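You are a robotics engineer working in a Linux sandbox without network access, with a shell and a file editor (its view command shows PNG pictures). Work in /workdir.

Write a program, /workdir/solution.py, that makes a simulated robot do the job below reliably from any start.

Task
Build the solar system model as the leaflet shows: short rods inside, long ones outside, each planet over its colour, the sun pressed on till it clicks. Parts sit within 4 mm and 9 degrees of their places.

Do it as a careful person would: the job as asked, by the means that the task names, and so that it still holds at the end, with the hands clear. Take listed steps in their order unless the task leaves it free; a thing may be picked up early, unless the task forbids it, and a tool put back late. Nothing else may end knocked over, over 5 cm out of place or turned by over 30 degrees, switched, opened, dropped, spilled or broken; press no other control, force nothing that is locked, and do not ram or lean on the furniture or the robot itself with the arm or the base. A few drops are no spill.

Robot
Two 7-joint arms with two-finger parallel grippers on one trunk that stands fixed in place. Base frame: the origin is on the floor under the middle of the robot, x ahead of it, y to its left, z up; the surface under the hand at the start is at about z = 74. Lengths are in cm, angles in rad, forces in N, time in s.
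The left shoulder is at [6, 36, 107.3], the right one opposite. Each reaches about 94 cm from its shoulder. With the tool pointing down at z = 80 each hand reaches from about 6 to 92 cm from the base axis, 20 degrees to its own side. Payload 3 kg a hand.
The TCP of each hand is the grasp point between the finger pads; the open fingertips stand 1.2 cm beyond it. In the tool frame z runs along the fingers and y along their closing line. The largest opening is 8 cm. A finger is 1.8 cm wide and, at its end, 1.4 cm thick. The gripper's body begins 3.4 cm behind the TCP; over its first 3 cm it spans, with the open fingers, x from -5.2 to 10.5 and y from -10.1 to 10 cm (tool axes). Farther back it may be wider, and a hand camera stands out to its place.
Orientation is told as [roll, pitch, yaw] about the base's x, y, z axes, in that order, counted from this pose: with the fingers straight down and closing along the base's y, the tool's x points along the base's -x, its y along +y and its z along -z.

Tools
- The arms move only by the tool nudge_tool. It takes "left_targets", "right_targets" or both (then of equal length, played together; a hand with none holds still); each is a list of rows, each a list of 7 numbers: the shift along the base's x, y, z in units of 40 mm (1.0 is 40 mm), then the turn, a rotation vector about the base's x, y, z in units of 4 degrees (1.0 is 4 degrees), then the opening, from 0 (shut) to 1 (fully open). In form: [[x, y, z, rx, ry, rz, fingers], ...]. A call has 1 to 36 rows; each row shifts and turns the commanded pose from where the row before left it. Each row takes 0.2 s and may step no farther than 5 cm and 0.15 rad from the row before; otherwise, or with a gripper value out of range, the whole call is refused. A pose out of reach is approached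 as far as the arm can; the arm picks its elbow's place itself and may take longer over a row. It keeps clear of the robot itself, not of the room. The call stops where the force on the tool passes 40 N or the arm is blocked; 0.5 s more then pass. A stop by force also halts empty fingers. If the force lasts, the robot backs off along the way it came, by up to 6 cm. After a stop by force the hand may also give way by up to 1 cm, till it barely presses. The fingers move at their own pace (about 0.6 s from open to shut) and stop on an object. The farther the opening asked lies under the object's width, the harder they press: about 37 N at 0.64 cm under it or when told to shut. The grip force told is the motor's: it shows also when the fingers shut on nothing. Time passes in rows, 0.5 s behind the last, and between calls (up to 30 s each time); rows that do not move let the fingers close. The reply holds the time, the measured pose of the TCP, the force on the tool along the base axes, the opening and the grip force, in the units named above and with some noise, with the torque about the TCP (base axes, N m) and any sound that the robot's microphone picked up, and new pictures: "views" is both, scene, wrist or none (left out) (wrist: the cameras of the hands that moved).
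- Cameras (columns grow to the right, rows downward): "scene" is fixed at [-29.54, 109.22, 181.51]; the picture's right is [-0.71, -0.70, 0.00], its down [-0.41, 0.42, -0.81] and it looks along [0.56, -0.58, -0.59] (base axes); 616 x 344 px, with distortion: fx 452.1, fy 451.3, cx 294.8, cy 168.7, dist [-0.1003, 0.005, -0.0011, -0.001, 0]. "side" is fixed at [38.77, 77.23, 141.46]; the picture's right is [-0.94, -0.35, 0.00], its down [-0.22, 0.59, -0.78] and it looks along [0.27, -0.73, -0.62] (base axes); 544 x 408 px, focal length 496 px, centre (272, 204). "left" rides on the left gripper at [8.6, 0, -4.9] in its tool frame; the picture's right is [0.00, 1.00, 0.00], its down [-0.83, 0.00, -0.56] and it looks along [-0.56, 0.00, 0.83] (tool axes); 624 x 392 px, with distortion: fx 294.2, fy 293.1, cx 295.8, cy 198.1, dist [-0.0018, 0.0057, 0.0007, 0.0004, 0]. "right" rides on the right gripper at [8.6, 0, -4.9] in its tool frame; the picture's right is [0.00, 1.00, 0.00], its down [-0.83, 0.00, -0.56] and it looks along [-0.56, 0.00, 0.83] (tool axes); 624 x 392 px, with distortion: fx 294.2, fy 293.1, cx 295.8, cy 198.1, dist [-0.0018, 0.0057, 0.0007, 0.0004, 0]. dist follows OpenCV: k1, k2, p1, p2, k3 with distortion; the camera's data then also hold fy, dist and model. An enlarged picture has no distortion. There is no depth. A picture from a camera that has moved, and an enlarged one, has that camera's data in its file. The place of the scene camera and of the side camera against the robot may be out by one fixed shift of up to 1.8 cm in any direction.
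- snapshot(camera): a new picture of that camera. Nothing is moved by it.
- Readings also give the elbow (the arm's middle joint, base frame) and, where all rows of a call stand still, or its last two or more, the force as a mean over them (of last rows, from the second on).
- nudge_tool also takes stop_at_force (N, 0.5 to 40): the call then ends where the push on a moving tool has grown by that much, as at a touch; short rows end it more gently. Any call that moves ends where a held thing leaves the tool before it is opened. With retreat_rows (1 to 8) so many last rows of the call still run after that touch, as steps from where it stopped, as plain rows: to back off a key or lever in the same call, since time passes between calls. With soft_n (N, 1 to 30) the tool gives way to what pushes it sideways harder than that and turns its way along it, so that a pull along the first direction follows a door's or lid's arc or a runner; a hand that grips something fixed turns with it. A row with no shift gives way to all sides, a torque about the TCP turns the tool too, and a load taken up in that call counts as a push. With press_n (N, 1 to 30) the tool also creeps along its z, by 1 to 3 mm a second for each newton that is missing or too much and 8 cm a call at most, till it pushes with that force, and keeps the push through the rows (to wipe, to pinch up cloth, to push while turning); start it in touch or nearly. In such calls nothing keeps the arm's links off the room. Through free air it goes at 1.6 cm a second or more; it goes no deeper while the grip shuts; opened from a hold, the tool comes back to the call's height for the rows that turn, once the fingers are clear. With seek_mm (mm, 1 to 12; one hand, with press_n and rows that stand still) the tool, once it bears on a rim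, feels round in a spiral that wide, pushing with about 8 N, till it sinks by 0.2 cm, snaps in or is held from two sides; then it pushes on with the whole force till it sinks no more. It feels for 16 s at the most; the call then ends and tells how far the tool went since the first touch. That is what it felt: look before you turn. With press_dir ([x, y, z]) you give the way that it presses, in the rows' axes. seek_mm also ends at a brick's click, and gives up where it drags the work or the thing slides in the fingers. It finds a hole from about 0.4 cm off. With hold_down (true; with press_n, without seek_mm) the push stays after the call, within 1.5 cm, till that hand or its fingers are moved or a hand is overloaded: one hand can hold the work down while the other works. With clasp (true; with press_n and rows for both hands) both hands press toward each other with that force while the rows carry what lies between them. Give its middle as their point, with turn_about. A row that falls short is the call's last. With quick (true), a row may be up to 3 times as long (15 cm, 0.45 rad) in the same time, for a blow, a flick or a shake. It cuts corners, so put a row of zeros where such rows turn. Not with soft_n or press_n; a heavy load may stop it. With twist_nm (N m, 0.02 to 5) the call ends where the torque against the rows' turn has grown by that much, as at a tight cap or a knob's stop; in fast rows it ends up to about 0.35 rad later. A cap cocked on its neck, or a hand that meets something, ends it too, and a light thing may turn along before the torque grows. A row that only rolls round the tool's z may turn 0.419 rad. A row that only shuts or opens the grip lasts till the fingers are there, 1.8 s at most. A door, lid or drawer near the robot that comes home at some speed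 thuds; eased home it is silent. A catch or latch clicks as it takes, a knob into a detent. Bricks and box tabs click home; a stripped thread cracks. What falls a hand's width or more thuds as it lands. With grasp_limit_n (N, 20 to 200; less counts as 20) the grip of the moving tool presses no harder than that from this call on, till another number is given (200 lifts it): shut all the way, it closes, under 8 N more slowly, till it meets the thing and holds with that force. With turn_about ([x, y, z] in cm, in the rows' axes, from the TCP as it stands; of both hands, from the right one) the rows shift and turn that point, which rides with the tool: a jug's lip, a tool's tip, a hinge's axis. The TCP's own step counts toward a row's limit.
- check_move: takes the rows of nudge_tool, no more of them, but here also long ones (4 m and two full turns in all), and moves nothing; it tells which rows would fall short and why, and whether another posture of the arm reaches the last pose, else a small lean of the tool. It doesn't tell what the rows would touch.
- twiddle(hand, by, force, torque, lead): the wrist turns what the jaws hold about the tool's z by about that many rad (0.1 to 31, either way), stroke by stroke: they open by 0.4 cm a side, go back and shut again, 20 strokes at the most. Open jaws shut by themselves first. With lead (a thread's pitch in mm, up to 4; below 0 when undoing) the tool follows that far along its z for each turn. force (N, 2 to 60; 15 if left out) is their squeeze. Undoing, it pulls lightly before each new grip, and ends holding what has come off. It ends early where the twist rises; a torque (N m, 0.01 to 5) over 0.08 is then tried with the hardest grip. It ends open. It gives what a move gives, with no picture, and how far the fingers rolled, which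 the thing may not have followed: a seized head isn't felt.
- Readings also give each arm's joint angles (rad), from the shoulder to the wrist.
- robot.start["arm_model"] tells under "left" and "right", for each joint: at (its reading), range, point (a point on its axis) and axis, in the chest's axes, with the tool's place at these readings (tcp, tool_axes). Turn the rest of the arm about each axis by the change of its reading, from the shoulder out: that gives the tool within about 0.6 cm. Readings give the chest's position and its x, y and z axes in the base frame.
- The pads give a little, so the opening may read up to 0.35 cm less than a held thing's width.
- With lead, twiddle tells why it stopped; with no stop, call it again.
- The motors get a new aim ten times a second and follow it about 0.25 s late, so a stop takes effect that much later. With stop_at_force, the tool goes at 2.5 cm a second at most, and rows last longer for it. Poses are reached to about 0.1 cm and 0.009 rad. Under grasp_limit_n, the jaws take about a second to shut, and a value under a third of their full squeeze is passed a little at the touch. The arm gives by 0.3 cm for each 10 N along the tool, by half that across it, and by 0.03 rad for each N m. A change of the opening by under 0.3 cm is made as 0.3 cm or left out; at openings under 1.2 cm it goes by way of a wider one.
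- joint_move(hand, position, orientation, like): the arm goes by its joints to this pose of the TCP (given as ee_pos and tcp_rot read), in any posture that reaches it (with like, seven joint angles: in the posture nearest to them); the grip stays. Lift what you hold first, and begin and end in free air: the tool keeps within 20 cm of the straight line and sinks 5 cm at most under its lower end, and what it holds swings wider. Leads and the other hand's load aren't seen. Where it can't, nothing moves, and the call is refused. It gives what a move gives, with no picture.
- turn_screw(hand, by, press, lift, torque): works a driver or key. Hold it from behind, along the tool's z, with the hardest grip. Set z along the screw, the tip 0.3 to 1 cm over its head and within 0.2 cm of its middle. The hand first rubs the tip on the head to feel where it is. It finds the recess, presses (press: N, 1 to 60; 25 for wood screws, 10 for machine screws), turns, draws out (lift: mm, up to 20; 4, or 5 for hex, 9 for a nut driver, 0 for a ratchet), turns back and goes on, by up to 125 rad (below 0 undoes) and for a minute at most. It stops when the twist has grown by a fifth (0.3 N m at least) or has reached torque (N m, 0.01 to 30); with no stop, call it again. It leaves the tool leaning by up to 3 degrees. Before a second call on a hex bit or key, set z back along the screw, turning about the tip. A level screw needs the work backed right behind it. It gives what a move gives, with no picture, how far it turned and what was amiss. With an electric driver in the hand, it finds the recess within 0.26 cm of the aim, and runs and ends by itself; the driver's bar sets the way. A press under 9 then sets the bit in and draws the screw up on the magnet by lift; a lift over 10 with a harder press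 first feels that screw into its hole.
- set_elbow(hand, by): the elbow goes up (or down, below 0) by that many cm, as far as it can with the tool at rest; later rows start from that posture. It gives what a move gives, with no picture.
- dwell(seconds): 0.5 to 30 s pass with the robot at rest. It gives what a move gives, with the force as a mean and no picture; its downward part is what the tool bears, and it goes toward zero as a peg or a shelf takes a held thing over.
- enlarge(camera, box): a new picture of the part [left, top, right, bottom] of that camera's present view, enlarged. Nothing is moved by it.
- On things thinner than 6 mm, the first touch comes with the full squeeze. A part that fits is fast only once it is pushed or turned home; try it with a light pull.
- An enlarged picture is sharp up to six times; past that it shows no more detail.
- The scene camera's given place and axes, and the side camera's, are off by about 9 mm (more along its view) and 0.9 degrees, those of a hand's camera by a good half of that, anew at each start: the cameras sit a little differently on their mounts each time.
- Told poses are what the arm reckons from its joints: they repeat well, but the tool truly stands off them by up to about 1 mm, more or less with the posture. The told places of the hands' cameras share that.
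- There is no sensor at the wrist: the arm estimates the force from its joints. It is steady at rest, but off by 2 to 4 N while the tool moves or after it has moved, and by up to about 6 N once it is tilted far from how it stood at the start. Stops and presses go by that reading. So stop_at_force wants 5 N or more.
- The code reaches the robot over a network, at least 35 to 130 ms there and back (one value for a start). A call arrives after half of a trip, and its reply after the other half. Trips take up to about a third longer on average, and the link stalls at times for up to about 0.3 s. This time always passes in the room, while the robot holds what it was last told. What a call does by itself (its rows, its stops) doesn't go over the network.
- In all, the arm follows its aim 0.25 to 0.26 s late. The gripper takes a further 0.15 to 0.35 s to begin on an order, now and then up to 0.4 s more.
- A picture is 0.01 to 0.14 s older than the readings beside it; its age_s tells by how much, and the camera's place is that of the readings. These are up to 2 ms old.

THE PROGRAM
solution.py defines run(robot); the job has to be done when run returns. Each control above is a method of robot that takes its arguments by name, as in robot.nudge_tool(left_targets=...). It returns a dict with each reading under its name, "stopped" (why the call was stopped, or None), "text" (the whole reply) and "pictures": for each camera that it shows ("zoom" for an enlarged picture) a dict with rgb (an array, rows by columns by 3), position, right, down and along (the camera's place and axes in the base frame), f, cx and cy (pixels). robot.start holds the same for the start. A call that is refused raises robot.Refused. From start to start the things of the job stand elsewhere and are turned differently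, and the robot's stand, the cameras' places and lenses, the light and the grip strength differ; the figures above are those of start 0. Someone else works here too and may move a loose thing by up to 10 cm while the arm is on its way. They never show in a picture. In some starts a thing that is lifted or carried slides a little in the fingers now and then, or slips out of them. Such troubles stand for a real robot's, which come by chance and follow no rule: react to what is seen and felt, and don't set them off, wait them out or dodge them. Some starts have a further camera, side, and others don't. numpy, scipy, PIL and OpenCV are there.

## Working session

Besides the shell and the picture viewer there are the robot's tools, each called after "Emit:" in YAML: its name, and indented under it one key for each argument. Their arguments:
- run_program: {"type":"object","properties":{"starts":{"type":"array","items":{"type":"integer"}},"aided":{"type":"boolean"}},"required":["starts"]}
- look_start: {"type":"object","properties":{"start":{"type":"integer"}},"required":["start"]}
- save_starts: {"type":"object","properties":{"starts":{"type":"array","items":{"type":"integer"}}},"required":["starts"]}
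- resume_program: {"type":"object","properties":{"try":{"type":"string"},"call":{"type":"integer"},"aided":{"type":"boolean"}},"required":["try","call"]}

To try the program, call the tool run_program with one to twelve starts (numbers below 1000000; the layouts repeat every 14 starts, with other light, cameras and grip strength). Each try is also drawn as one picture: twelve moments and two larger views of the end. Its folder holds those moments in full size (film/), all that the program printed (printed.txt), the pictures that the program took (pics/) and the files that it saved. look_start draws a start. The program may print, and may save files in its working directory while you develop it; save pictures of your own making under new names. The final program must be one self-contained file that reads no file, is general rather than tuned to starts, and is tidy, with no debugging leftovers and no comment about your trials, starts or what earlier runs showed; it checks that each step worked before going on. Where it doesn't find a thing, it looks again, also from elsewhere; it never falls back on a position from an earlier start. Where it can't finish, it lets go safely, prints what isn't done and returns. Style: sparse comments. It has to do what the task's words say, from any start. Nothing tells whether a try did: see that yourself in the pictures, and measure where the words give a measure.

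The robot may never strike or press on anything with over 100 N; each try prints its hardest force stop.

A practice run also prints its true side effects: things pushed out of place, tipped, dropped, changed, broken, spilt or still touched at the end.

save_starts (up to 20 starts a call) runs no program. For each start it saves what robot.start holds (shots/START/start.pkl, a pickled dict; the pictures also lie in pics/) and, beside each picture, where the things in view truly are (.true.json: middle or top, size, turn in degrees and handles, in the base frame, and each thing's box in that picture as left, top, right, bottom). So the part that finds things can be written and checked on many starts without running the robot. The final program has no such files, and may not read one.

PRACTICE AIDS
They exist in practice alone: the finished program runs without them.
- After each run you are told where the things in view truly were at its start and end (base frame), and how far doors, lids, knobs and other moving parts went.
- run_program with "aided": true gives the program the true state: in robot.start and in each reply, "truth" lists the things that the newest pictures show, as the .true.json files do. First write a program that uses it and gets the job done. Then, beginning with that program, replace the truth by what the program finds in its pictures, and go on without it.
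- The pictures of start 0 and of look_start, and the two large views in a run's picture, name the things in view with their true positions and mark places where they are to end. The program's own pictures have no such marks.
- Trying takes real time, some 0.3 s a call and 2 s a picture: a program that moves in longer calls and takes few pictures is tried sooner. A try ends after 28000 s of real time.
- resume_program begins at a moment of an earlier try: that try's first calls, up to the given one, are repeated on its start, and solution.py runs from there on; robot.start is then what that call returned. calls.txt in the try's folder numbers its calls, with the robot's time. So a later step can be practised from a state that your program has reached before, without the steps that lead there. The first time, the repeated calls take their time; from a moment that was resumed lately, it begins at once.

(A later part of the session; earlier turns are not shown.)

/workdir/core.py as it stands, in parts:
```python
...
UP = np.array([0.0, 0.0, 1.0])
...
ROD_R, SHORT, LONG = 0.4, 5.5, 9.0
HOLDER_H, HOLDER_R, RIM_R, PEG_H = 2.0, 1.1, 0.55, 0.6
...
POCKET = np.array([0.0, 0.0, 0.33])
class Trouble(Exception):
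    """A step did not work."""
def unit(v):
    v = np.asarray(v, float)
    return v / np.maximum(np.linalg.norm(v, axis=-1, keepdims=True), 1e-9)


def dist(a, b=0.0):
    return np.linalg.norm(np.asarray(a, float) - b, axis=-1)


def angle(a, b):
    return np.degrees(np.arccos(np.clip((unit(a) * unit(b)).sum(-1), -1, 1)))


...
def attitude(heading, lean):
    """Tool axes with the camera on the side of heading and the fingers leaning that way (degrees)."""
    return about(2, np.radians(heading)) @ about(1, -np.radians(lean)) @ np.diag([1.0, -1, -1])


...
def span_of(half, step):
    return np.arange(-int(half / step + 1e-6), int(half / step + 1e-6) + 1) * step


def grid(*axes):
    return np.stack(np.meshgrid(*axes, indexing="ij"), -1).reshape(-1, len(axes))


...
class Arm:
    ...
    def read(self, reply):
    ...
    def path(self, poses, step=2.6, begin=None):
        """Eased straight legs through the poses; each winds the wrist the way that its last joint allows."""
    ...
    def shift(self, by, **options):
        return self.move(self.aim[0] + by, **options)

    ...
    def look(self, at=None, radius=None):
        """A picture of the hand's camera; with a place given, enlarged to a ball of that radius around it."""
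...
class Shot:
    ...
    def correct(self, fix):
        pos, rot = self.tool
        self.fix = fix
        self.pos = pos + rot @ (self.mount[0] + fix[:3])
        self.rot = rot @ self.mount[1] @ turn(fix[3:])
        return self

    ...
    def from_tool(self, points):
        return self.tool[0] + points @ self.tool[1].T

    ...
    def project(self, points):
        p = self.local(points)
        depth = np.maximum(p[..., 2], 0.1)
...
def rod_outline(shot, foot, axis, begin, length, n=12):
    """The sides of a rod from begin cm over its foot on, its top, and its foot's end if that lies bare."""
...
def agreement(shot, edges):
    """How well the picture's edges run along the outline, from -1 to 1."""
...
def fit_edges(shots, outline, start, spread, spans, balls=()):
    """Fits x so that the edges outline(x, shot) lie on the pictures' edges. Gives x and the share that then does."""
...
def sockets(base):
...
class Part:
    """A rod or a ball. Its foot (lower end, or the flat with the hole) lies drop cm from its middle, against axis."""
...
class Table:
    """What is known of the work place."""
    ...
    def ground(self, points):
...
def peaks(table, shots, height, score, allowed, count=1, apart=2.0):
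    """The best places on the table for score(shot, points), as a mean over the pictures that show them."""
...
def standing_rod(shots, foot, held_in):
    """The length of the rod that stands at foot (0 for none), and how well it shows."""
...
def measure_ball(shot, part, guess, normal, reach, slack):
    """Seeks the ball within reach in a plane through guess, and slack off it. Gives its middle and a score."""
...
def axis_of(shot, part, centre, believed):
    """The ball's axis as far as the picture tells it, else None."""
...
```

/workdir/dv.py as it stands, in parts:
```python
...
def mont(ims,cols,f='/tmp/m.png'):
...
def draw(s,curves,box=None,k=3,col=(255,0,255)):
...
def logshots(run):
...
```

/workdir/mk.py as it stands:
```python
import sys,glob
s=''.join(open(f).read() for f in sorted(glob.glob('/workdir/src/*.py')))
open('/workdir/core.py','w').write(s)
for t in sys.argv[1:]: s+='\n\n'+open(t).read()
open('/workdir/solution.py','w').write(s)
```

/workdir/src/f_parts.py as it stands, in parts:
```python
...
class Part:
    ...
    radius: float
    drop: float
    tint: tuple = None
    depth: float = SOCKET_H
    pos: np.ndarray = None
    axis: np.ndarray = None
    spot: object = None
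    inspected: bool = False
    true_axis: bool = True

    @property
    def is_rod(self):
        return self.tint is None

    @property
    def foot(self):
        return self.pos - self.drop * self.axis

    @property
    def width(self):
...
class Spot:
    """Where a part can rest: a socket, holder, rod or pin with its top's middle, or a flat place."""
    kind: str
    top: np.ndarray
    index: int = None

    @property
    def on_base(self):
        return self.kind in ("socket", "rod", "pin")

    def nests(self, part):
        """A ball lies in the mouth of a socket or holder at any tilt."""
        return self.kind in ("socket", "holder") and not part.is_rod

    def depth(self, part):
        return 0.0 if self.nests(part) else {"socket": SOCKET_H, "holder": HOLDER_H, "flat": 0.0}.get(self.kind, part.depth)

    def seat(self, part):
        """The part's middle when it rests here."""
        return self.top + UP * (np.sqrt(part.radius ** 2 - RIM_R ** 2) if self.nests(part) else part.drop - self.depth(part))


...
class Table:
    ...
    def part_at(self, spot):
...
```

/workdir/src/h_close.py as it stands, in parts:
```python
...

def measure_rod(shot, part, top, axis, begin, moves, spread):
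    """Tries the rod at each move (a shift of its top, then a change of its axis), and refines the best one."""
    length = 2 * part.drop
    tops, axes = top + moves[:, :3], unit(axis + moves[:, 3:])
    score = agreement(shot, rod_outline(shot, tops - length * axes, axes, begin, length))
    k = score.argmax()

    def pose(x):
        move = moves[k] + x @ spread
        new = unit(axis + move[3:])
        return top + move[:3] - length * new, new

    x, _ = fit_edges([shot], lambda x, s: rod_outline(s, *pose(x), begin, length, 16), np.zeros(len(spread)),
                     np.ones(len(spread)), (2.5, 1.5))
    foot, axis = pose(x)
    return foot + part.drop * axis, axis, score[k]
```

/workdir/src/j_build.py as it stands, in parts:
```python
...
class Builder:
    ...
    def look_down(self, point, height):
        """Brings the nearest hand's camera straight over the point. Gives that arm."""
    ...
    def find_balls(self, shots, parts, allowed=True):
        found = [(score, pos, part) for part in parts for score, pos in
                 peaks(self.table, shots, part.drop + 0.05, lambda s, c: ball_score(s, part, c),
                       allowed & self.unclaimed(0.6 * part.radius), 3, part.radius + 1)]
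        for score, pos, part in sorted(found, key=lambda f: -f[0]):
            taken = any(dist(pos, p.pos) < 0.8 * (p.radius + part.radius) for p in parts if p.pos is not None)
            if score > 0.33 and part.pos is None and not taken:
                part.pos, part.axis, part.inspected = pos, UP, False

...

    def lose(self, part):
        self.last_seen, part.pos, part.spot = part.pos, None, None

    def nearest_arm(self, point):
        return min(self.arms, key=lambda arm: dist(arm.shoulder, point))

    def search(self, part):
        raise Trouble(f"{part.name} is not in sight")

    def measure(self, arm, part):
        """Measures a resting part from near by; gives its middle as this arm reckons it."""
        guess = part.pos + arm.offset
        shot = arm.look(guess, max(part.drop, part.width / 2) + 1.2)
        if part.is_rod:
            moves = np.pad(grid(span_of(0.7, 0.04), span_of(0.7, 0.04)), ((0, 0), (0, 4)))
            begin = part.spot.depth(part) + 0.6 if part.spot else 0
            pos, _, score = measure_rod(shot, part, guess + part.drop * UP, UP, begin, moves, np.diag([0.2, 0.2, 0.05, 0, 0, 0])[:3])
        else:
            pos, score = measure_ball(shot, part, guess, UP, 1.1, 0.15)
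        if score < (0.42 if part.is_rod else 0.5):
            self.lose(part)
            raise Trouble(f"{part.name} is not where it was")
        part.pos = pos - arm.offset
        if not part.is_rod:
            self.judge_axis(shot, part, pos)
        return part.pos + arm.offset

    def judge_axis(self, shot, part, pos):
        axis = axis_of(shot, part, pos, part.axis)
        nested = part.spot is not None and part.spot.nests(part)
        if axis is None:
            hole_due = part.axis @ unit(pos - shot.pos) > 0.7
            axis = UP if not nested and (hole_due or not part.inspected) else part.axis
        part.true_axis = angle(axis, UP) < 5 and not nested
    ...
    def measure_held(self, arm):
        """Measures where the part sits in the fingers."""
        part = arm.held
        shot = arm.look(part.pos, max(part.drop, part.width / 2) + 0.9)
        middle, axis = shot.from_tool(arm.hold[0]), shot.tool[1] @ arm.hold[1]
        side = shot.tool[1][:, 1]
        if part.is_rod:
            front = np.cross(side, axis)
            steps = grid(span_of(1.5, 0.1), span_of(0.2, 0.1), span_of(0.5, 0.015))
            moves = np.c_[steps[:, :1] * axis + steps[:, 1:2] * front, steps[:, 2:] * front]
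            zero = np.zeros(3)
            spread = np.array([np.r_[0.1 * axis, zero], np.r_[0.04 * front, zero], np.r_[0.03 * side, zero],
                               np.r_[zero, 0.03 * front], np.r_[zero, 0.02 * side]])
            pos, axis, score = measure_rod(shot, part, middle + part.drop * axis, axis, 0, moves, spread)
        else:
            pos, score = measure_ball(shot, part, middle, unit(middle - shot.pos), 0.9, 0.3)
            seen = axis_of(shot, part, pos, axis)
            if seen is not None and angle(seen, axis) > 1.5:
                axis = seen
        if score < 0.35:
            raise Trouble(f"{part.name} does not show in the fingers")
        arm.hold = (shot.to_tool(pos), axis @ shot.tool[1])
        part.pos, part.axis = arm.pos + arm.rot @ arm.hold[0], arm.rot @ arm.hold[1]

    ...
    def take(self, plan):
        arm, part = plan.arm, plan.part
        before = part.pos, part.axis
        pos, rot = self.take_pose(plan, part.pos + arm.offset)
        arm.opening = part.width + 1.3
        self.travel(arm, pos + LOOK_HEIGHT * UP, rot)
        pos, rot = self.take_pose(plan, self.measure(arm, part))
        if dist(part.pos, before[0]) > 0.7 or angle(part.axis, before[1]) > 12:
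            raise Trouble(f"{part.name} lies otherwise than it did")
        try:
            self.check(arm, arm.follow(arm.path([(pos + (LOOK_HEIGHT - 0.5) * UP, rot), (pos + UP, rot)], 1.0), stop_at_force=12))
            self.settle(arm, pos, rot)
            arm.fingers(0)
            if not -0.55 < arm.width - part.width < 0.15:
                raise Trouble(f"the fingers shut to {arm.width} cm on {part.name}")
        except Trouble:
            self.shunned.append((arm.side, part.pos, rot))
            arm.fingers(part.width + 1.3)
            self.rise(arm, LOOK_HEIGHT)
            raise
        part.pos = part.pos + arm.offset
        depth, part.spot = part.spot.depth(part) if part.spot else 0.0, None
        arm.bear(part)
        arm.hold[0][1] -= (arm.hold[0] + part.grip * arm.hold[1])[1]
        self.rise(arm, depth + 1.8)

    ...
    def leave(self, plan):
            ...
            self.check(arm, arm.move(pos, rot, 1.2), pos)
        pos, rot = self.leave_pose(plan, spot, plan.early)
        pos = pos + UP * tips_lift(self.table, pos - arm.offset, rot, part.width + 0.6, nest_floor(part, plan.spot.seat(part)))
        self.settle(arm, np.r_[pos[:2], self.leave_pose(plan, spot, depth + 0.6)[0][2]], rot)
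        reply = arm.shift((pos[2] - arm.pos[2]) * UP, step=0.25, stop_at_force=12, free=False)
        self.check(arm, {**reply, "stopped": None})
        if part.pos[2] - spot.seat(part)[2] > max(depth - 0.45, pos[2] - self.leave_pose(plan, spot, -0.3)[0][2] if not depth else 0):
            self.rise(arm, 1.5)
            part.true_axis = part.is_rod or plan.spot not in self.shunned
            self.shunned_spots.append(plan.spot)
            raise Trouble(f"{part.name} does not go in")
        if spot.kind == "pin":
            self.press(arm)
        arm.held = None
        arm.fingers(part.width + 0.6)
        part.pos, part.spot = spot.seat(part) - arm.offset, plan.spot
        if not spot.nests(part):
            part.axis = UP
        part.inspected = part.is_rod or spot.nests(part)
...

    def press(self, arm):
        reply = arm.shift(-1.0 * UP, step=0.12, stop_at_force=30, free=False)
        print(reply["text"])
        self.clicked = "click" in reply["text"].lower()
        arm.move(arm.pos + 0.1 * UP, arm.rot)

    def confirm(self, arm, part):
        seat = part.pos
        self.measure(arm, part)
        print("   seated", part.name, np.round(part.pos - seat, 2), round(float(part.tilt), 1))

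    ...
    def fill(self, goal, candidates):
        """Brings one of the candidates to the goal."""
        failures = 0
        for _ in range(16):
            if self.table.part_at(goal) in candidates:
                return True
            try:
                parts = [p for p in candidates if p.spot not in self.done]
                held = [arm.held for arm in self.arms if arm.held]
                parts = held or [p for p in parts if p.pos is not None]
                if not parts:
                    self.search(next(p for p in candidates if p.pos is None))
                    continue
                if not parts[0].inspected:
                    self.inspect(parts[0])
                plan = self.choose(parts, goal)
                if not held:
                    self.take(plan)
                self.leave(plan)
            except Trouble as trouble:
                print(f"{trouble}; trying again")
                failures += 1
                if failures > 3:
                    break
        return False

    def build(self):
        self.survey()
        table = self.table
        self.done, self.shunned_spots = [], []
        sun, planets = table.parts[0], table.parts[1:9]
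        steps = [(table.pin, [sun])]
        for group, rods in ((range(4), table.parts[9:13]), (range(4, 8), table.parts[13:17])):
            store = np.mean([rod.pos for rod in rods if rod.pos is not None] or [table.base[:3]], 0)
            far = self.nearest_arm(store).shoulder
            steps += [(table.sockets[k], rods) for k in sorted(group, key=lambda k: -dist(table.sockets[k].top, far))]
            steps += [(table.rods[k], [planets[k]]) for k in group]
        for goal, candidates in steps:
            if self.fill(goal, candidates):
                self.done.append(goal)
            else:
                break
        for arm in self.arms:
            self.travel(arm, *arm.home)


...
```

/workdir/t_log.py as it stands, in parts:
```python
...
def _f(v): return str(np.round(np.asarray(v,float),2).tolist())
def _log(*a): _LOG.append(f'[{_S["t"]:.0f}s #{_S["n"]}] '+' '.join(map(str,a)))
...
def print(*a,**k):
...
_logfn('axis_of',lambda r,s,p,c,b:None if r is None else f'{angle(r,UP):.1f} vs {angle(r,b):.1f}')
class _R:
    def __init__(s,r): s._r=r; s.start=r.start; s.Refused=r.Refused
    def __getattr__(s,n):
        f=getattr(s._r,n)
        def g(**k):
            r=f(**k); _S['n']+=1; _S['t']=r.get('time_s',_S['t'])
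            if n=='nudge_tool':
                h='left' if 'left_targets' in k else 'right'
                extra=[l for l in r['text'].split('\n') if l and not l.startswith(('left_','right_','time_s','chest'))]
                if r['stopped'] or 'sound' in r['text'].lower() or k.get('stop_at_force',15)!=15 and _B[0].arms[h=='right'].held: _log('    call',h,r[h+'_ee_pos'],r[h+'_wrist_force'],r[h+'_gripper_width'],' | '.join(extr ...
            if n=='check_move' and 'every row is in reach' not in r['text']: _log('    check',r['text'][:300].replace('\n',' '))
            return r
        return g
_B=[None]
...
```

```bash
cd /workdir && cat > solution.py <<'E'
def run(robot):
    r=robot.snapshot(camera='right')
    print(robot.start['right_ee_pos'] if 'right_ee_pos' in robot.start else None,[t for t in r['truth'] if 'short' in t['name']])
E
cat > /tmp/a.py <<'E'
import sys; sys.path.insert(0,'/workdir')
from dv import *; import core; from core import *
for run,base,off in (('014',[78.5,6.05,76.33,0],[.06,-.17,-.03]),('017',[78.52,6.02,76.34,0],[.06,-.18,.02])):
    S=logshots(run)[:10]; base=np.array(base); off=np.array(off)
    fix={s.side:s.fix for s in logshots(run)[10:]}
    import pickle
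    mats={s.side:s.mat for s in logshots(run)[10:]}
    if len(fix)<2: continue
    for s in S: s.correct(fix[s.side]); s.mat=mats[s.side]; s.pos=s.pos-off*(1 if s.side=='left' else -1)
    T=Table(base,S)
    for sc,foot in peaks(T,S,0,holder_score,(T.ground(T.cells)<T.base[2]),12): print(run,round(sc,2),foot,standing_rod(S,foot,True))
    mont([cv2.resize(s.rgb,None,fx=.6,fy=.6,interpolation=cv2.INTER_AREA) for s in S],4)
E
python3 /tmp/a.py
```

```text
017 0.52 [68.52 27.02 74.54] (5.5, np.float64(0.4069320674920963))
017 0.51 [68.52 38.62 74.54] (5.5, np.float64(0.45964002987314484))
017 0.51 [68.52 33.02 74.54] (5.5, np.float64(0.44753752297700417))
017 0.49 [ 58.32 -27.38  73.94] (0, 0.0)
017 0.46 [ 68.72 -20.18  74.54] (9.0, np.float64(0.4280599397540981))
017 0.44 [68.52 44.42 74.54] (0, 0.0)
017 0.4 [ 68.72 -14.38  74.54] (9.0, np.float64(0.6104330912524402))
017 0.4 [ 68.72 -31.98  74.54] (9.0, np.float64(0.5817869940545258))
017 0.34 [ 84.92 -33.18  74.54] (0, 0.0)
017 0.29 [ 68.72 -26.18  74.54] (9.0, np.float64(0.49508942201288286))
017 0.25 [79.92 39.02 74.54] (0, 0.0)
017 0.24 [ 76.72 -14.18  74.54] (0, 0.0)
```

Emit:
resume_program:
  try: "014_start0"
  call: 58
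  aided: true

```text
start 0: the program ran to its end; ended at 114 s after 1 calls; force stops 0; side effects: solar rod3 is still touched; picture: runs/018_start0/film.png
truly, at the start (base frame, cm): model base middle [78.5, 6.0, 79.2], turned -90.0 degrees; short rod middle [68.5, 44.5, 77.3], turned -90.0 degrees; grey planet middle [85.5, 25.4, 75.6], turned -20.0 degrees; short rod middle [68.5, 38.7, 77.3], turned -90.0 degrees; yellow planet middle [72.8, 25.4, 75.9], turned 97.0 degrees; short rod middle [68.5, 32.9, 77.3], turned -90.0 degrees; blue and green planet middle [76.6, 42.5, 76.1], turned 91.0 degrees; short rod middle [68.5, 27.1, 77.3], turned -90.0 degrees; red planet middle [56.2, 35.1, 75.1], turned 43.0 degrees; long rod middle [68.5, -14.5, 79.1], turned -90.0 degrees; striped brown planet middle [59.3, -26.7, 76.5], turned -116.0 degrees; long rod middle [68.5, -20.3, 79.1], turned -90.0 degrees; ringed planet middle [84.3, -33.5, 76.5], turned 36.0 degrees; long rod middle [68.5, -26.1, 79.1], turned -90.0 degrees; teal planet middle [85.5, -15.0, 76.4], turned -90.0 degrees; long rod middle [68.5, -31.9, 79.1], turned -90.0 degrees
truly, at the end (base frame, cm): model base middle [78.5, 6.0, 79.2], turned -90.0 degrees; short rod middle [68.5, 44.5, 77.3], turned -90.0 degrees; grey planet middle [85.5, 25.4, 75.6], turned -20.0 degrees; short rod middle [68.5, 38.7, 77.3], turned -90.0 degrees; yellow planet middle [72.8, 25.4, 75.9], turned 97.0 degrees; short rod middle [68.5, 32.9, 77.3], turned -90.0 degrees; blue and green planet middle [76.6, 42.5, 76.1], turned 91.0 degrees; short rod middle [83.0, 1.6, 82.5], turned -55.0 degrees; red planet middle [56.2, 35.1, 75.1], turned 43.0 degrees; striped brown planet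 middle [59.3, -26.7, 76.5], turned -116.0 degrees; ringed planet middle [84.3, -33.5, 76.5], turned 36.0 degrees; dark blue planet middle [63.3, -15.9, 76.3], turned 93.0 degrees; orange sun middle [78.5, 6.1, 84.8], turned -45.0 degrees; planet board middle [78.5, 6.0, 75.2], turned -90.0 degrees; solar system leaflet middle [107.0, 3.4, 87.3], turned -88.0 degrees
[82.98, 1.82, 84.77] [{'name': 'short rod', 'centre': [68.5, 44.5, 77.3], 'size': [0.8, 0.8, 5.5], 'yaw': -90.0, 'tilt': 0, 'foot_top_z': [74.6, 80.1]}, {'name': 'short rod', 'centre': [68.5, 38.7, 77.3], 'size': [0.8, 0.8, 5.5], 'yaw': -90.0, 'tilt': 0, 'foot_top_z': [74.6, 80.1]}, {'name': 'short rod', 'centre': [68.5, 32.9, 77.3], 'size': [0.8, 0.8, 5.5], 'yaw': -90.0, 'tilt': 0, 'foot_top_z': [74.6, 80.1]}, {'name': 'short rod', 'centre': [83.0, 1.6, 82.5], 'size': [0.8, 0.8, 5.5], 'yaw': -55.0, 'tilt': 0, 'foot_top_z': [79.7, 85.2]}]
```

View /tmp/m.png

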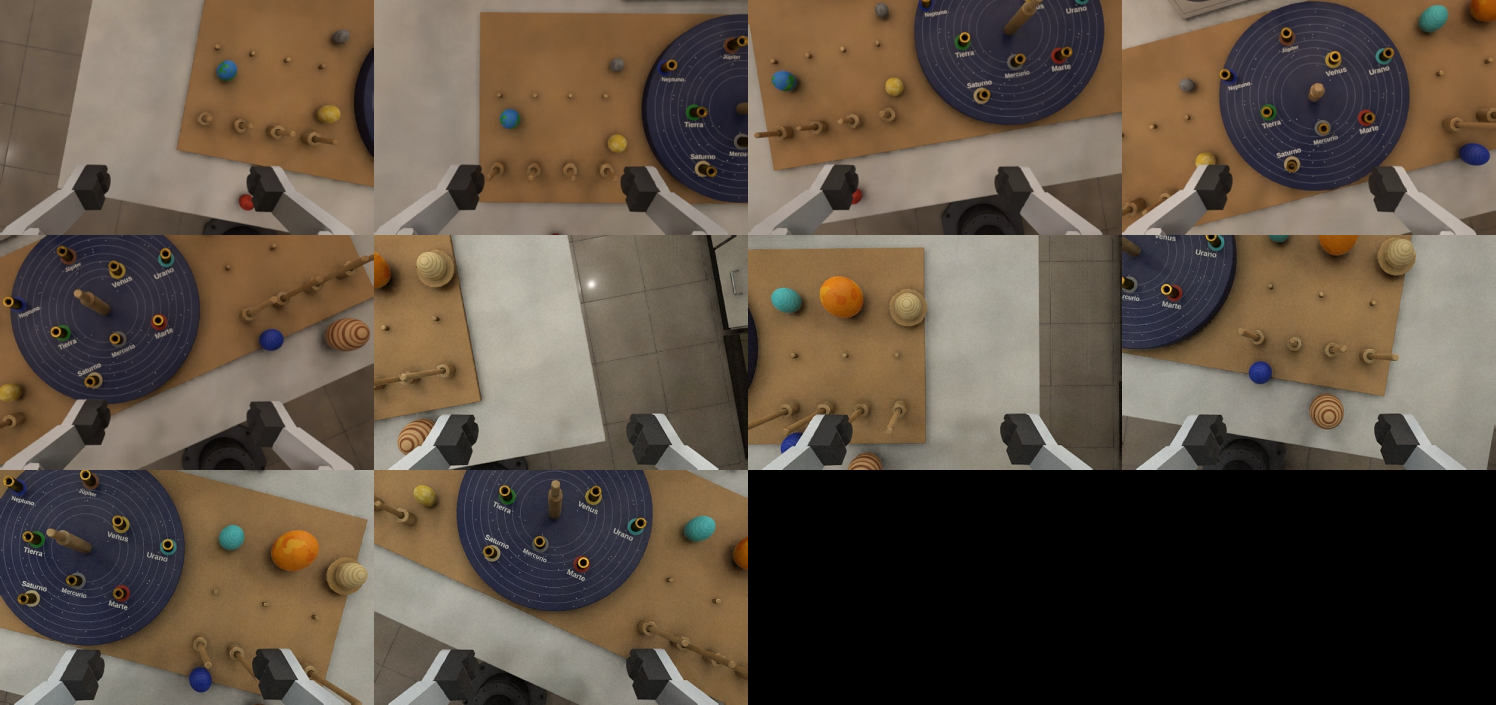

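```bash
cd /workdir
python3 - <<'E'
p='src/h_close.py'; s=open(p).read()
a=s.index('def measure_rod(')
s=s[:a]+'''def rod_score(shot, feet, axes, begin, length):
    """Seen end-on, a rod's sides and foot lie behind its top and count for nothing."""
    sides, top, *foot = (agreement(shot, [edge]) for edge in rod_outline(shot, feet, axes, begin, length))
    tops = feet + length * axes
    apart = np.radians(angle(tops - shot.pos, feet + begin * axes - shot.pos)) * dist(tops, shot.pos) / ROD_R
    shown = np.clip(apart - 0.5, 0, 1)
    return (top + shown * (sides + sum(foot)) + (1 - shown) * 0.35 * (1 + len(foot))) / (2 + len(foot))


def measure_rod(shot, part, top, axis, begin, moves, spread):
    """Tries the rod at each move (a shift of its top, then a change of its axis), and refines the best one."""
    length = 2 * part.drop
    tops, axes = top + moves[:, :3], unit(axis + moves[:, 3:])
    score = rod_score(shot, tops - length * axes, axes, begin, length)
    k = (score - 0.08 * np.minimum(dist(moves[:, :3]) + length * dist(moves[:, 3:]), 1)).argmax()

    def pose(x):
        move = moves[k] + x @ spread
        new = unit(axis + move[3:])
        return top + move[:3] - length * new, new

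    x, _ = fit_edges([shot], lambda x, s: rod_outline(s, *pose(x), begin, length, 16), np.zeros(len(spread)),
                     np.ones(len(spread)), (2.5, 1.5))
    foot, axis = pose(x)
    return foot + part.drop * axis, axis, score[k]
'''
open(p,'w').write(s)
E
python3 mk.py; cat > /tmp/a.py <<'E'
import sys; sys.path.insert(0,'/workdir')
from dv import *; import core; from core import *
ims=[]
cases=[('014',59,45,5.5)]+[('017',n,l,L) for ns,l,L in (((39,42,45),35,5.5),((56,59,62),25,5.5),((76,79,82),15,9),((95,98,101),55,9),((112,115,118),8,9),((131,134,137),20,9)) for n in ns]
SS={r:logshots(r) for r in ('014','017')}
for run,n,lean,L in cases:
    shot=[s for s in SS[run] if s.n==n][0]; part=Part('r',ROD_R,L/2)
    ax=UP@attitude(0,lean); hold=POCKET-part.grip*ax
    middle, axis = shot.from_tool(hold), shot.tool[1] @ ax
    side = shot.tool[1][:, 1]
    front = np.cross(side, axis)
    steps = grid(span_of(1.5, 0.1), span_of(0.2, 0.1), span_of(0.5, 0.015))
    moves = np.c_[steps[:, :1] * axis + steps[:, 1:2] * front, steps[:, 2:] * front]
    zero = np.zeros(3)
    spread = np.array([np.r_[0.1 * axis, zero], np.r_[0.04 * front, zero], np.r_[0.03 * side, zero], np.r_[zero, 0.03 * front], np.r_[zero, 0.02 * side]])
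    pos, a2, score = measure_rod(shot, part, middle + part.drop * axis, axis, 0, moves, spread)
    F=np.array([axis,front,side]).T
    print(n,lean,L,'top',(pos+part.drop*a2-middle-part.drop*axis)@F,'foot',(pos-part.drop*a2-middle+part.drop*axis)@F,round(score,2))
    im=draw(shot,[e.points for e in rod_outline(shot,pos-part.drop*a2,a2,0,L,16)],k=1)
    u=shot.project(pos).astype(int); ims.append(im[:,max(u[0]-70,0):u[0]+70])
mont(ims,10)
E
python3 /tmp/a.py
```

```text
59 45 5.5 top [-0.989  0.192 -0.001] foot [-0.982  0.482 -0.006] 0.63
39 35 5.5 top [-0.688  0.192  0.041] foot [-0.65  -0.446 -0.02 ] 0.68
42 35 5.5 top [-0.161  0.007 -0.001] foot [-0.161 -0.022  0.024] 0.73
45 35 5.5 top [-0.674  0.202  0.017] foot [-0.645 -0.362 -0.009] 0.72
56 25 5.5 top [ 0.082 -0.085  0.008] foot [0.083 0.001 0.013] 0.56
59 25 5.5 top [-0.346  0.184  0.026] foot [-0.346  0.129  0.031] 0.72
62 25 5.5 top [-0.21   0.099  0.039] foot [-0.21   0.101  0.029] 0.56
76 15 9 top [-0.031  0.198 -0.015] foot [ 0.033 -0.869  0.052] 0.69
79 15 9 top [-0.204  0.201  0.007] foot [-0.199  0.488  0.007] 0.52
82 15 9 top [-0.031  0.196 -0.012] foot [ 0.031 -0.854  0.04 ] 0.66
95 55 9 top [-0.13   0.197  0.002] foot [-0.128  0.012 -0.024] 0.7
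98 55 9 top [-0.112  0.191  0.006] foot [-0.111  0.144 -0.006] 0.76
101 55 9 top [-0.144  0.197  0.002] foot [-0.144  0.159 -0.01 ] 0.64
112 8 9 top [-0.125  0.114  0.005] foot [-0.062 -0.947  0.045] 0.69
115 8 9 top [0.002 0.004 0.011] foot [0.002 0.023 0.029] 0.73
118 8 9 top [ 0.021 -0.013  0.005] foot [0.021 0.022 0.015] 0.64
131 20 9 top [ 0.004  0.004 -0.001] foot [ 0.041 -0.81   0.028] 0.62
134 20 9 top [-0.174  0.181  0.007] foot [-0.173  0.051  0.013] 0.71
137 20 9 top [-0.075  0.089  0.007] foot [-0.075  0.05   0.006] 0.59
```

View /tmp/m.png

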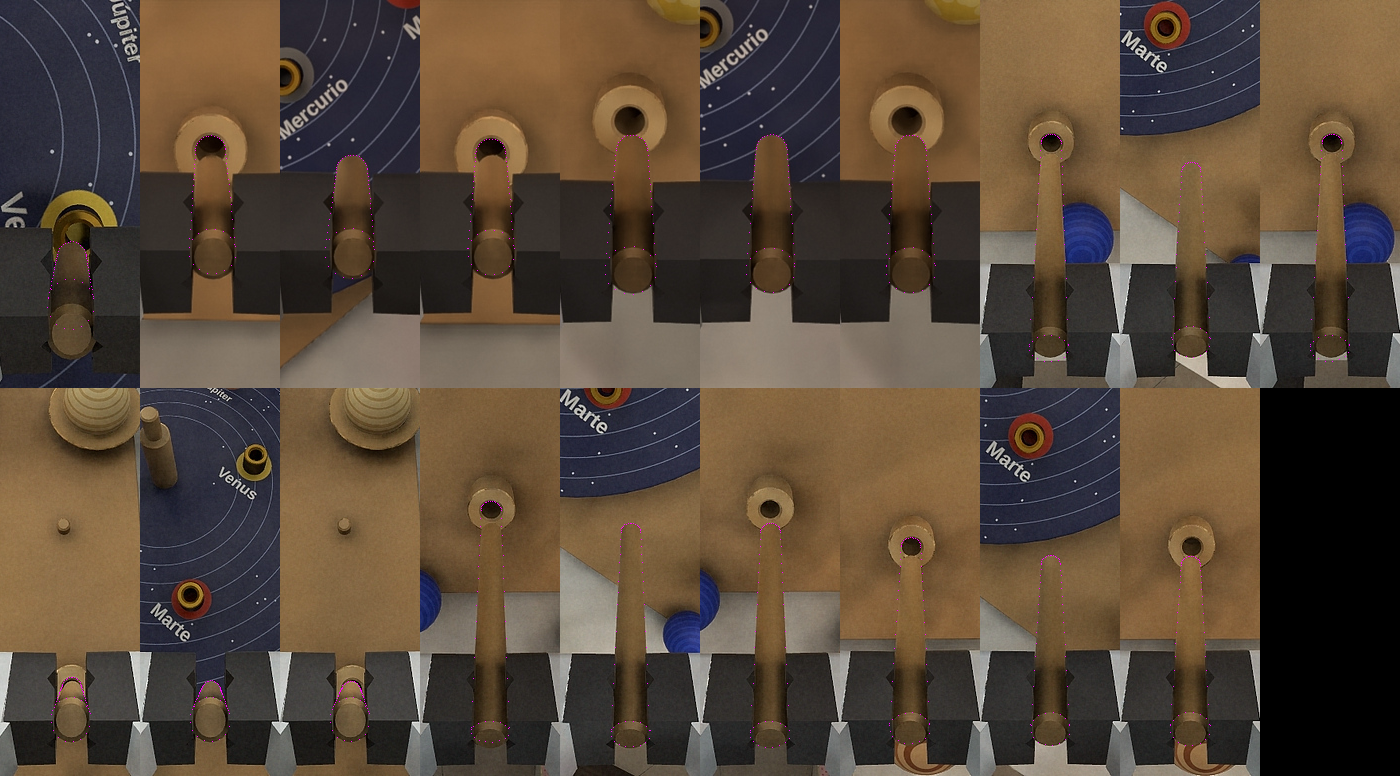

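```bash
cd /workdir && python3 - <<'E'
p='src/j_build.py'; s=open(p).read()
def rep(a,b,new):
    global s
    i=s.index(a); j=s.index(b,i); s=s[:i]+new+s[j:]
rep('    def lose(self','    def measure(self','''    def lose(self, part):
        part.pos, part.spot, part.last = None, None, part.pos

    def nearest_arm(self, point):
        return min(self.arms, key=lambda arm: dist(arm.shoulder, point))

    def charted(self, arm, shot):
        shot.pos = shot.pos - arm.offset
        return shot

    def search(self, part):
        """Looks where the part was last seen, then around that place, then all over the table."""
        table, shots = self.table, []
        if part.is_rod:
            for spot in sorted(table.holders + table.sockets, key=lambda s: dist(s.top, s.top if part.last is None else part.last)):
                if spot.kind == "holder" and not table.part_at(spot) and not spot.emptied:
                    foot = spot.top - HOLDER_H * UP
                    arm = self.look_down(foot + [9, 0, 0], 27)
                    if standing_rod([self.charted(arm, arm.look(spot.top + 2 * UP, 6))], foot, True)[0] == 2 * part.drop:
                        part.pos, part.axis, part.spot = spot.seat(part), UP, spot
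                        return
            raise Trouble(f"{part.name} is not in sight")
        places = [] if part.last is None else [part.last + [dx, 0, 0] for dx in (0, -9)]
        places += [table.base[:3] + [dx, dy, 0] for dy, dx in ((0, -14), (25, -14), (25, 4), (48, -8), (-25, -14), (-25, 4), (-48, -8))]
        for place in places:
            arm = self.look_down(place, 32)
            shots.append(self.charted(arm, arm.look()))
            self.find_balls(shots[-1:], [part])
            if part.pos is not None:
                return
        raise Trouble(f"{part.name} is not in sight")

''')
rep('''        if part.is_rod:
            front =''','''        if score < 0.35:
            raise Trouble(f"{part.name} does not show''','''        if part.is_rod:
            return
        else:
            pos, score = measure_ball(shot, part, middle, unit(middle - shot.pos), 0.9, 0.3)
            seen = axis_of(shot, part, pos, axis)
            if seen is not None and angle(seen, axis) > 1.5:
                axis = seen
''')
rep('''            part.true_axis = part.is_rod or plan''','''            raise Trouble(f"{part.name} does not go in''','')
rep('    def press(self','    def confirm','''    def press(self, arm):
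        """Pushes straight down, giving way sideways, till the snap is heard."""
        for _ in range(14):
            reply = arm.shift(np.r_[0.02 * arm.force[:2], -0.15], free=False)
            self.clicked |= "snap" in reply["text"] or "click" in reply["text"]
            if self.clicked or reply["stopped"] or arm.force[2] > 35:
                break
        arm.move(arm.pos + 0.1 * UP, arm.rot)

''')
s=s.replace('''                if not parts:
                    self.search(next(p for p in candidates if p.pos is None))
                    continue
''','''                lost = [p for p in self.table.parts if p.pos is None and p.searches < 2]
                if lost and not held:
                    lost[0].searches += 1
                    self.search(lost[0])
                    lost[0].searches = 0
                    continue
                if not parts:
                    break
''')
s=s.replace("depth, part.spot = part.spot.depth(part) if part.spot else 0.0, None","""if part.spot:
            part.spot.emptied = True
        depth, part.spot = part.spot.depth(part) if part.spot else 0.0, None""")
s=s.replace('''            if self.fill(goal, candidates):
                self.done.append(goal)
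            else:
                break
''','''            if goal.kind == "rod" and table.sockets[goal.index] not in self.done:
                continue
            if self.fill(goal, candidates):
                self.done.append(goal)
            elif any(arm.held for arm in self.arms):
                break
''')
s=s.replace('''taken = any(dist(pos, p.pos) < 0.8 * (p.radius + part.radius) for p in parts if p.pos is not None)''','''taken = any(dist(pos, p.pos) < 0.8 * (p.radius + part.radius) for p in self.table.parts if p.pos is not None)''')
open(p,'w').write(s)
p='src/f_parts.py'; s=open(p).read()
s=s.replace("    true_axis: bool = True\n","    true_axis: bool = True\n    last: np.ndarray = None\n    searches: int = 0\n").replace("    index: int = None\n","    index: int = None\n    emptied: bool = False\n")
open(p,'w').write(s)

p='t_log.py'; s=open(p).read()
s=s.replace("if r['stopped'] or 'sound' in r['text'].lower() or","if r['stopped'] or 'heard' in r['text'] or")
s=s.replace("not l.startswith(('left_','right_','time_s','chest'))","not l.startswith(('left','right','time_s','chest'))")
s=s.replace("            if n=='check_move'","""            if 'truth' in r: _truth(r['truth'],k.get('camera'))
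            if n=='check_move'""")
s=s.replace("class _R:",'''_NAMES={'grey':'Mercury','yellow':'Venus','blue and':'Earth','red':'Mars','striped':'Jupiter','ringed':'Saturn','teal':'Uranus','dark blue':'Neptune','orange':'the sun','short':'a short rod','long':'a long rod'}
_seen={}
def _truth(T,cam):
    B=_B[0]
    if not B.table: return
    for t in T:
        nm=next((v for k,v in _NAMES.items() if t['name'].startswith(k)),None)
        if t['name']=='model base' and dist(t['centre'][:2],B.table.base[:2])>.35 and _seen.get('b')!=t['centre']: _seen['b']=t['centre']; _log('  TRUTH base',t['centre'],t['yaw'])
        if nm is None: continue
        P=[p for p in B.table.parts if p.name==nm and p.pos is not None]
        p=min(P,key=lambda p:dist(p.pos,t['centre'])) if P else None
        arm=next((a for a in B.arms if p is not None and a.held is p),None)
        d=np.array(t['centre'])-(p.pos-(arm.offset if arm else 0)+(0 if p.is_rod else (p.radius-p.drop)/2*p.axis)) if p else np.ones(3)
        if arm or (dist(d)>.55 or p.inspected and abs(t['tilt']-p.tilt)>6) and _seen.get((nm,tuple(t['centre'])))!=t['tilt']:
            _seen[(nm,tuple(t['centre']))]=t['tilt']; _log('  TRUTH',nm,'held' if arm else t['centre'],_f(d),'tilt',t['tilt'],'believed',p and round(float(p.tilt)))
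class _R:''')
open(p,'w').write(s)
E
python3 mk.py t_log.py && python3 -c "import core"
```

```text
(no output)
```

Emit:
run_program:
  starts: [0]
  aided: true

```text
start 0: the program ran to its end; ended at 129 s after 88 calls; force stops 0; side effects: solar rod5 is still touched; picture: runs/019_start0/film.png
truly, at the start (base frame, cm): model base middle [78.5, 6.0, 79.2], turned -90.0 degrees; short rod middle [68.5, 44.5, 77.3], turned -90.0 degrees; grey planet middle [85.5, 25.4, 75.6], turned -20.0 degrees; short rod middle [68.5, 38.7, 77.3], turned -90.0 degrees; yellow planet middle [72.8, 25.4, 75.9], turned 97.0 degrees; short rod middle [68.5, 32.9, 77.3], turned -90.0 degrees; blue and green planet middle [76.6, 42.5, 76.1], turned 91.0 degrees; short rod middle [68.5, 27.1, 77.3], turned -90.0 degrees; red planet middle [56.2, 35.1, 75.1], turned 43.0 degrees; long rod middle [68.5, -14.5, 79.1], turned -90.0 degrees; striped brown planet middle [59.3, -26.7, 76.5], turned -116.0 degrees; long rod middle [68.5, -20.3, 79.1], turned -90.0 degrees; ringed planet middle [84.3, -33.5, 76.5], turned 36.0 degrees; long rod middle [68.5, -26.1, 79.1], turned -90.0 degrees; teal planet middle [85.5, -15.0, 76.4], turned -90.0 degrees; long rod middle [68.5, -31.9, 79.1], turned -90.0 degrees
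truly, at the end (base frame, cm): model base middle [78.5, 6.0, 79.2], turned -90.0 degrees; short rod middle [68.5, 44.5, 77.3], turned -90.0 degrees; grey planet middle [85.5, 25.4, 75.6], turned -20.0 degrees; short rod middle [68.5, 38.7, 77.3], turned -90.0 degrees; yellow planet middle [72.8, 25.4, 75.9], turned 97.0 degrees; short rod middle [68.5, 32.9, 77.3], turned -90.0 degrees; blue and green planet middle [76.6, 42.5, 76.1], turned 91.0 degrees; short rod middle [68.5, 27.1, 77.3], turned -90.0 degrees; red planet middle [56.2, 35.1, 75.1], turned 43.0 degrees; long rod middle [68.5, -14.5, 79.1], turned -90.0 degrees; striped brown planet middle [59.3, -26.7, 76.5], turned -116.0 degrees; long rod middle [68.2, -50.2, 95.5], turned 138.0 degrees; ringed planet middle [84.3, -33.5, 76.5], turned 36.0 degrees; long rod middle [68.7, -26.3, 79.1], turned -88.0 degrees; teal planet middle [85.5, -15.0, 76.4], turned -90.0 degrees; long rod middle [68.5, -31.9, 79.1], turned -90.0 degrees
cpu 19
[58s #33] PRINT a long rod is not in sight; trying again
[59s #36] PRINT a long rod is not in sight; trying again
[90s #54] PRINT a short rod does not go in; trying again
[97s #62] PRINT a short rod does not go in; trying again
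[106s #72] PRINT a short rod does not go in; trying again
[116s #82] PRINT a short rod does not go in; trying again
```

```bash
cd /workdir && cat runs/019*/log.txt | tail -n +11 | cut -c1-220 | head -70; cat > /tmp/a.py <<'E'
import sys; sys.path.insert(0,'/workdir')
from dv import *; import core; from core import *
S=logshots('019'); print([s.n for s in S])
mont([cv2.resize(s.rgb,None,fx=.6,fy=.6,interpolation=cv2.INTER_AREA) for s in S[5:16]],4)
E
python3 /tmp/a.py
```

```text
[42s #24] SURVEY [78.52, 6.02, 76.35, 0.0] ['[0.05, -0.19, 0.01]', '[-0.05, 0.19, -0.01]'] 8 ['a long rod', 'a long rod']
[42s #25]   TRUTH a short rod [68.5, 44.5, 77.3] [-0.02, 5.68, -0.0] tilt 0 believed 0
[42s #25]   TRUTH a long rod [68.5, -20.3, 79.1] [-0.22, -5.92, 0.05] tilt 0 believed 0
[42s #25]   TRUTH a long rod [68.5, -26.1, 79.1] [-0.22, 5.88, 0.05] tilt 0 believed 0
[55s #27] PRINT a long rod is not in sight; trying again
[56s #30] PRINT a long rod is not in sight; trying again
[58s #33] PRINT a long rod is not in sight; trying again
[59s #36] PRINT a long rod is not in sight; trying again
[59s #37] PLAN a short rod [68.72, -20.18, 77.3] tilt 0 right socket 1 [83.25, 1.71, 77.85] 120/35 68/35 early 0.15 cost 5.1
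[74s #43]     measure_rod [-0.1, -0.3, 0.0] tilt 0.0 0.60
[76s #44]   TRUTH a long rod [68.5, -26.1, 79.1] [-0.22, 5.88, 0.05] tilt 1 believed 0
[78s #45]   TRUTH a long rod [68.7, -26.3, 79.1] [-0.02, 5.68, 0.05] tilt 5 believed 0
[81s #47]   TRUTH a long rod [68.5, -20.3, 82.9] [-0.22, -5.92, 3.85] tilt 0 believed 0
[81s #47]   took 0.7 [-1.18, 0.0, 2.02] [0.57, 0.0, -0.82]
[85s #49]   TRUTH a long rod [83.3, 2.0, 84.1] [14.58, 16.38, 5.05] tilt 0 believed 0
[85s #50]   held [-1.18, 0.0, 2.02] [0.57, 0.0, -0.82]
[85s #51]     fit_base [78.47, 6.18, 76.36, 0.0] 0.83
[85s #51]   sight [-0.01, -0.04, 0.03]
[87s #52]   TRUTH a long rod [83.3, 1.9, 83.0] [14.58, 16.28, 3.95] tilt 0 believed 0
[89s #53]     call right [83.18, 1.64, 82.92] [1.1, 0.7, 2.4] 0.7 stopped in row 8 (right hand): the force on the tool changed by as much as was asked; the commanded pose now lies on the row's line, as far along as the t
[89s #53]   TRUTH a long rod [83.4, 1.8, 82.4] [14.68, 16.18, 3.35] tilt 0 believed 0
[90s #54]   TRUTH a long rod [83.3, 1.9, 83.9] [14.58, 16.28, 4.85] tilt 0 believed 0
[90s #54] PRINT a short rod does not go in; trying again
[90s #55] PLAN a short rod [83.2, 1.86, 82.07] tilt 0 right socket 1 [83.25, 1.71, 77.85] 68/35 68/35 early 0.15 cost 2.1
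[92s #57]   TRUTH a long rod [83.3, 1.9, 84.2] [14.58, 16.28, 5.15] tilt 1 believed 0
[92s #58]   held [-1.18, 0.0, 2.02] [0.57, 0.0, -0.82]
[92s #59]     fit_base [78.47, 6.18, 76.36, -0.0] 0.80
[92s #59]   sight [-0.01, -0.04, 0.02]
[96s #61]     call right [83.16, 1.61, 82.87] [-0.5, -0.5, 2.1] 0.7 stopped in row 8 (right hand): the force on the tool changed by as much as was asked; the commanded pose now lies on the row's line, as far along as the
[96s #61]   TRUTH a long rod [83.3, 1.8, 82.3] [14.58, 16.18, 3.25] tilt 1 believed 0
[97s #62]   TRUTH a long rod [83.3, 2.0, 83.9] [14.58, 16.38, 4.85] tilt 1 believed 0
[97s #62] PRINT a short rod does not go in; trying again
[97s #63] PLAN a short rod [83.18, 1.93, 82.05] tilt 0 right socket 1 [83.25, 1.71, 77.85] 67/35 68/35 early 0.15 cost 2.1
[99s #65]   TRUTH a long rod [83.3, 2.0, 84.2] [14.58, 16.38, 5.15] tilt 1 believed 0
[99s #66]   held [-1.18, 0.0, 2.02] [0.57, 0.0, -0.82]
[99s #67]     fit_base [78.47, 6.16, 76.37, 0.0] 0.83
[99s #67]   sight [0.0, -0.06, 0.04]
[100s #68]   TRUTH a long rod [83.3, 2.0, 83.0] [14.58, 16.38, 3.95] tilt 1 believed 0
[102s #69]   TRUTH a long rod [83.3, 1.8, 83.0] [14.58, 16.18, 3.95] tilt 1 believed 0
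[105s #71]     call right [83.12, 1.62, 82.87] [-0.1, 0.7, 2.3] 0.7 stopped in row 9 (right hand): the force on the tool changed by as much as was asked; the commanded pose now lies on the row's line, as far along as the
[106s #72]   TRUTH a long rod [83.2, 1.9, 83.8] [14.48, 16.28, 4.75] tilt 1 believed 0
[106s #72] PRINT a short rod does not go in; trying again
[106s #73] PLAN a short rod [83.14, 1.86, 81.96] tilt 0 right socket 1 [83.25, 1.71, 77.85] 67/35 68/35 early 0.15 cost 2.1
[108s #75]   TRUTH a long rod [83.3, 1.9, 84.1] [14.58, 16.28, 5.05] tilt 0 believed 0
[108s #76]   held [-1.18, 0.0, 2.02] [0.57, 0.0, -0.82]
[108s #77]     fit_base [78.48, 6.16, 76.38, 0.0] 0.82
[108s #77]   sight [0.0, -0.05, 0.04]
[111s #79]   TRUTH a long rod [83.3, 1.9, 83.1] [14.58, 16.28, 4.05] tilt 0 believed 0
[114s #81]     call right [83.1, 1.55, 82.78] [-0.1, -0.7, 1.2] 0.7 stopped in row 8 (right hand): the force on the tool changed by as much as was asked; the commanded pose now lies on the row's line, as far along as the
[116s #82]   TRUTH a long rod [83.3, 1.9, 83.7] [14.58, 16.28, 4.65] tilt 1 believed 0
[116s #82] PRINT a short rod does not go in; trying again
[119s #86]   TRUTH a long rod [83.3, 1.9, 95.5] [14.58, 16.28, 16.45] tilt 1 believed 0
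[124s #87]   TRUTH a long rod [75.6, -24.8, 95.4] [6.88, 7.18, 16.35] tilt 60 believed 0
[129s #88]   TRUTH a long rod [68.2, -50.2, 95.5] [-0.52, -18.22, 16.45] tilt 11 believed 0
[4, 6, 8, 10, 12, 15, 17, 19, 21, 23, 27, 30, 33, 36, 43, 50, 51, 58, 59, 66, 67, 76, 77]
```

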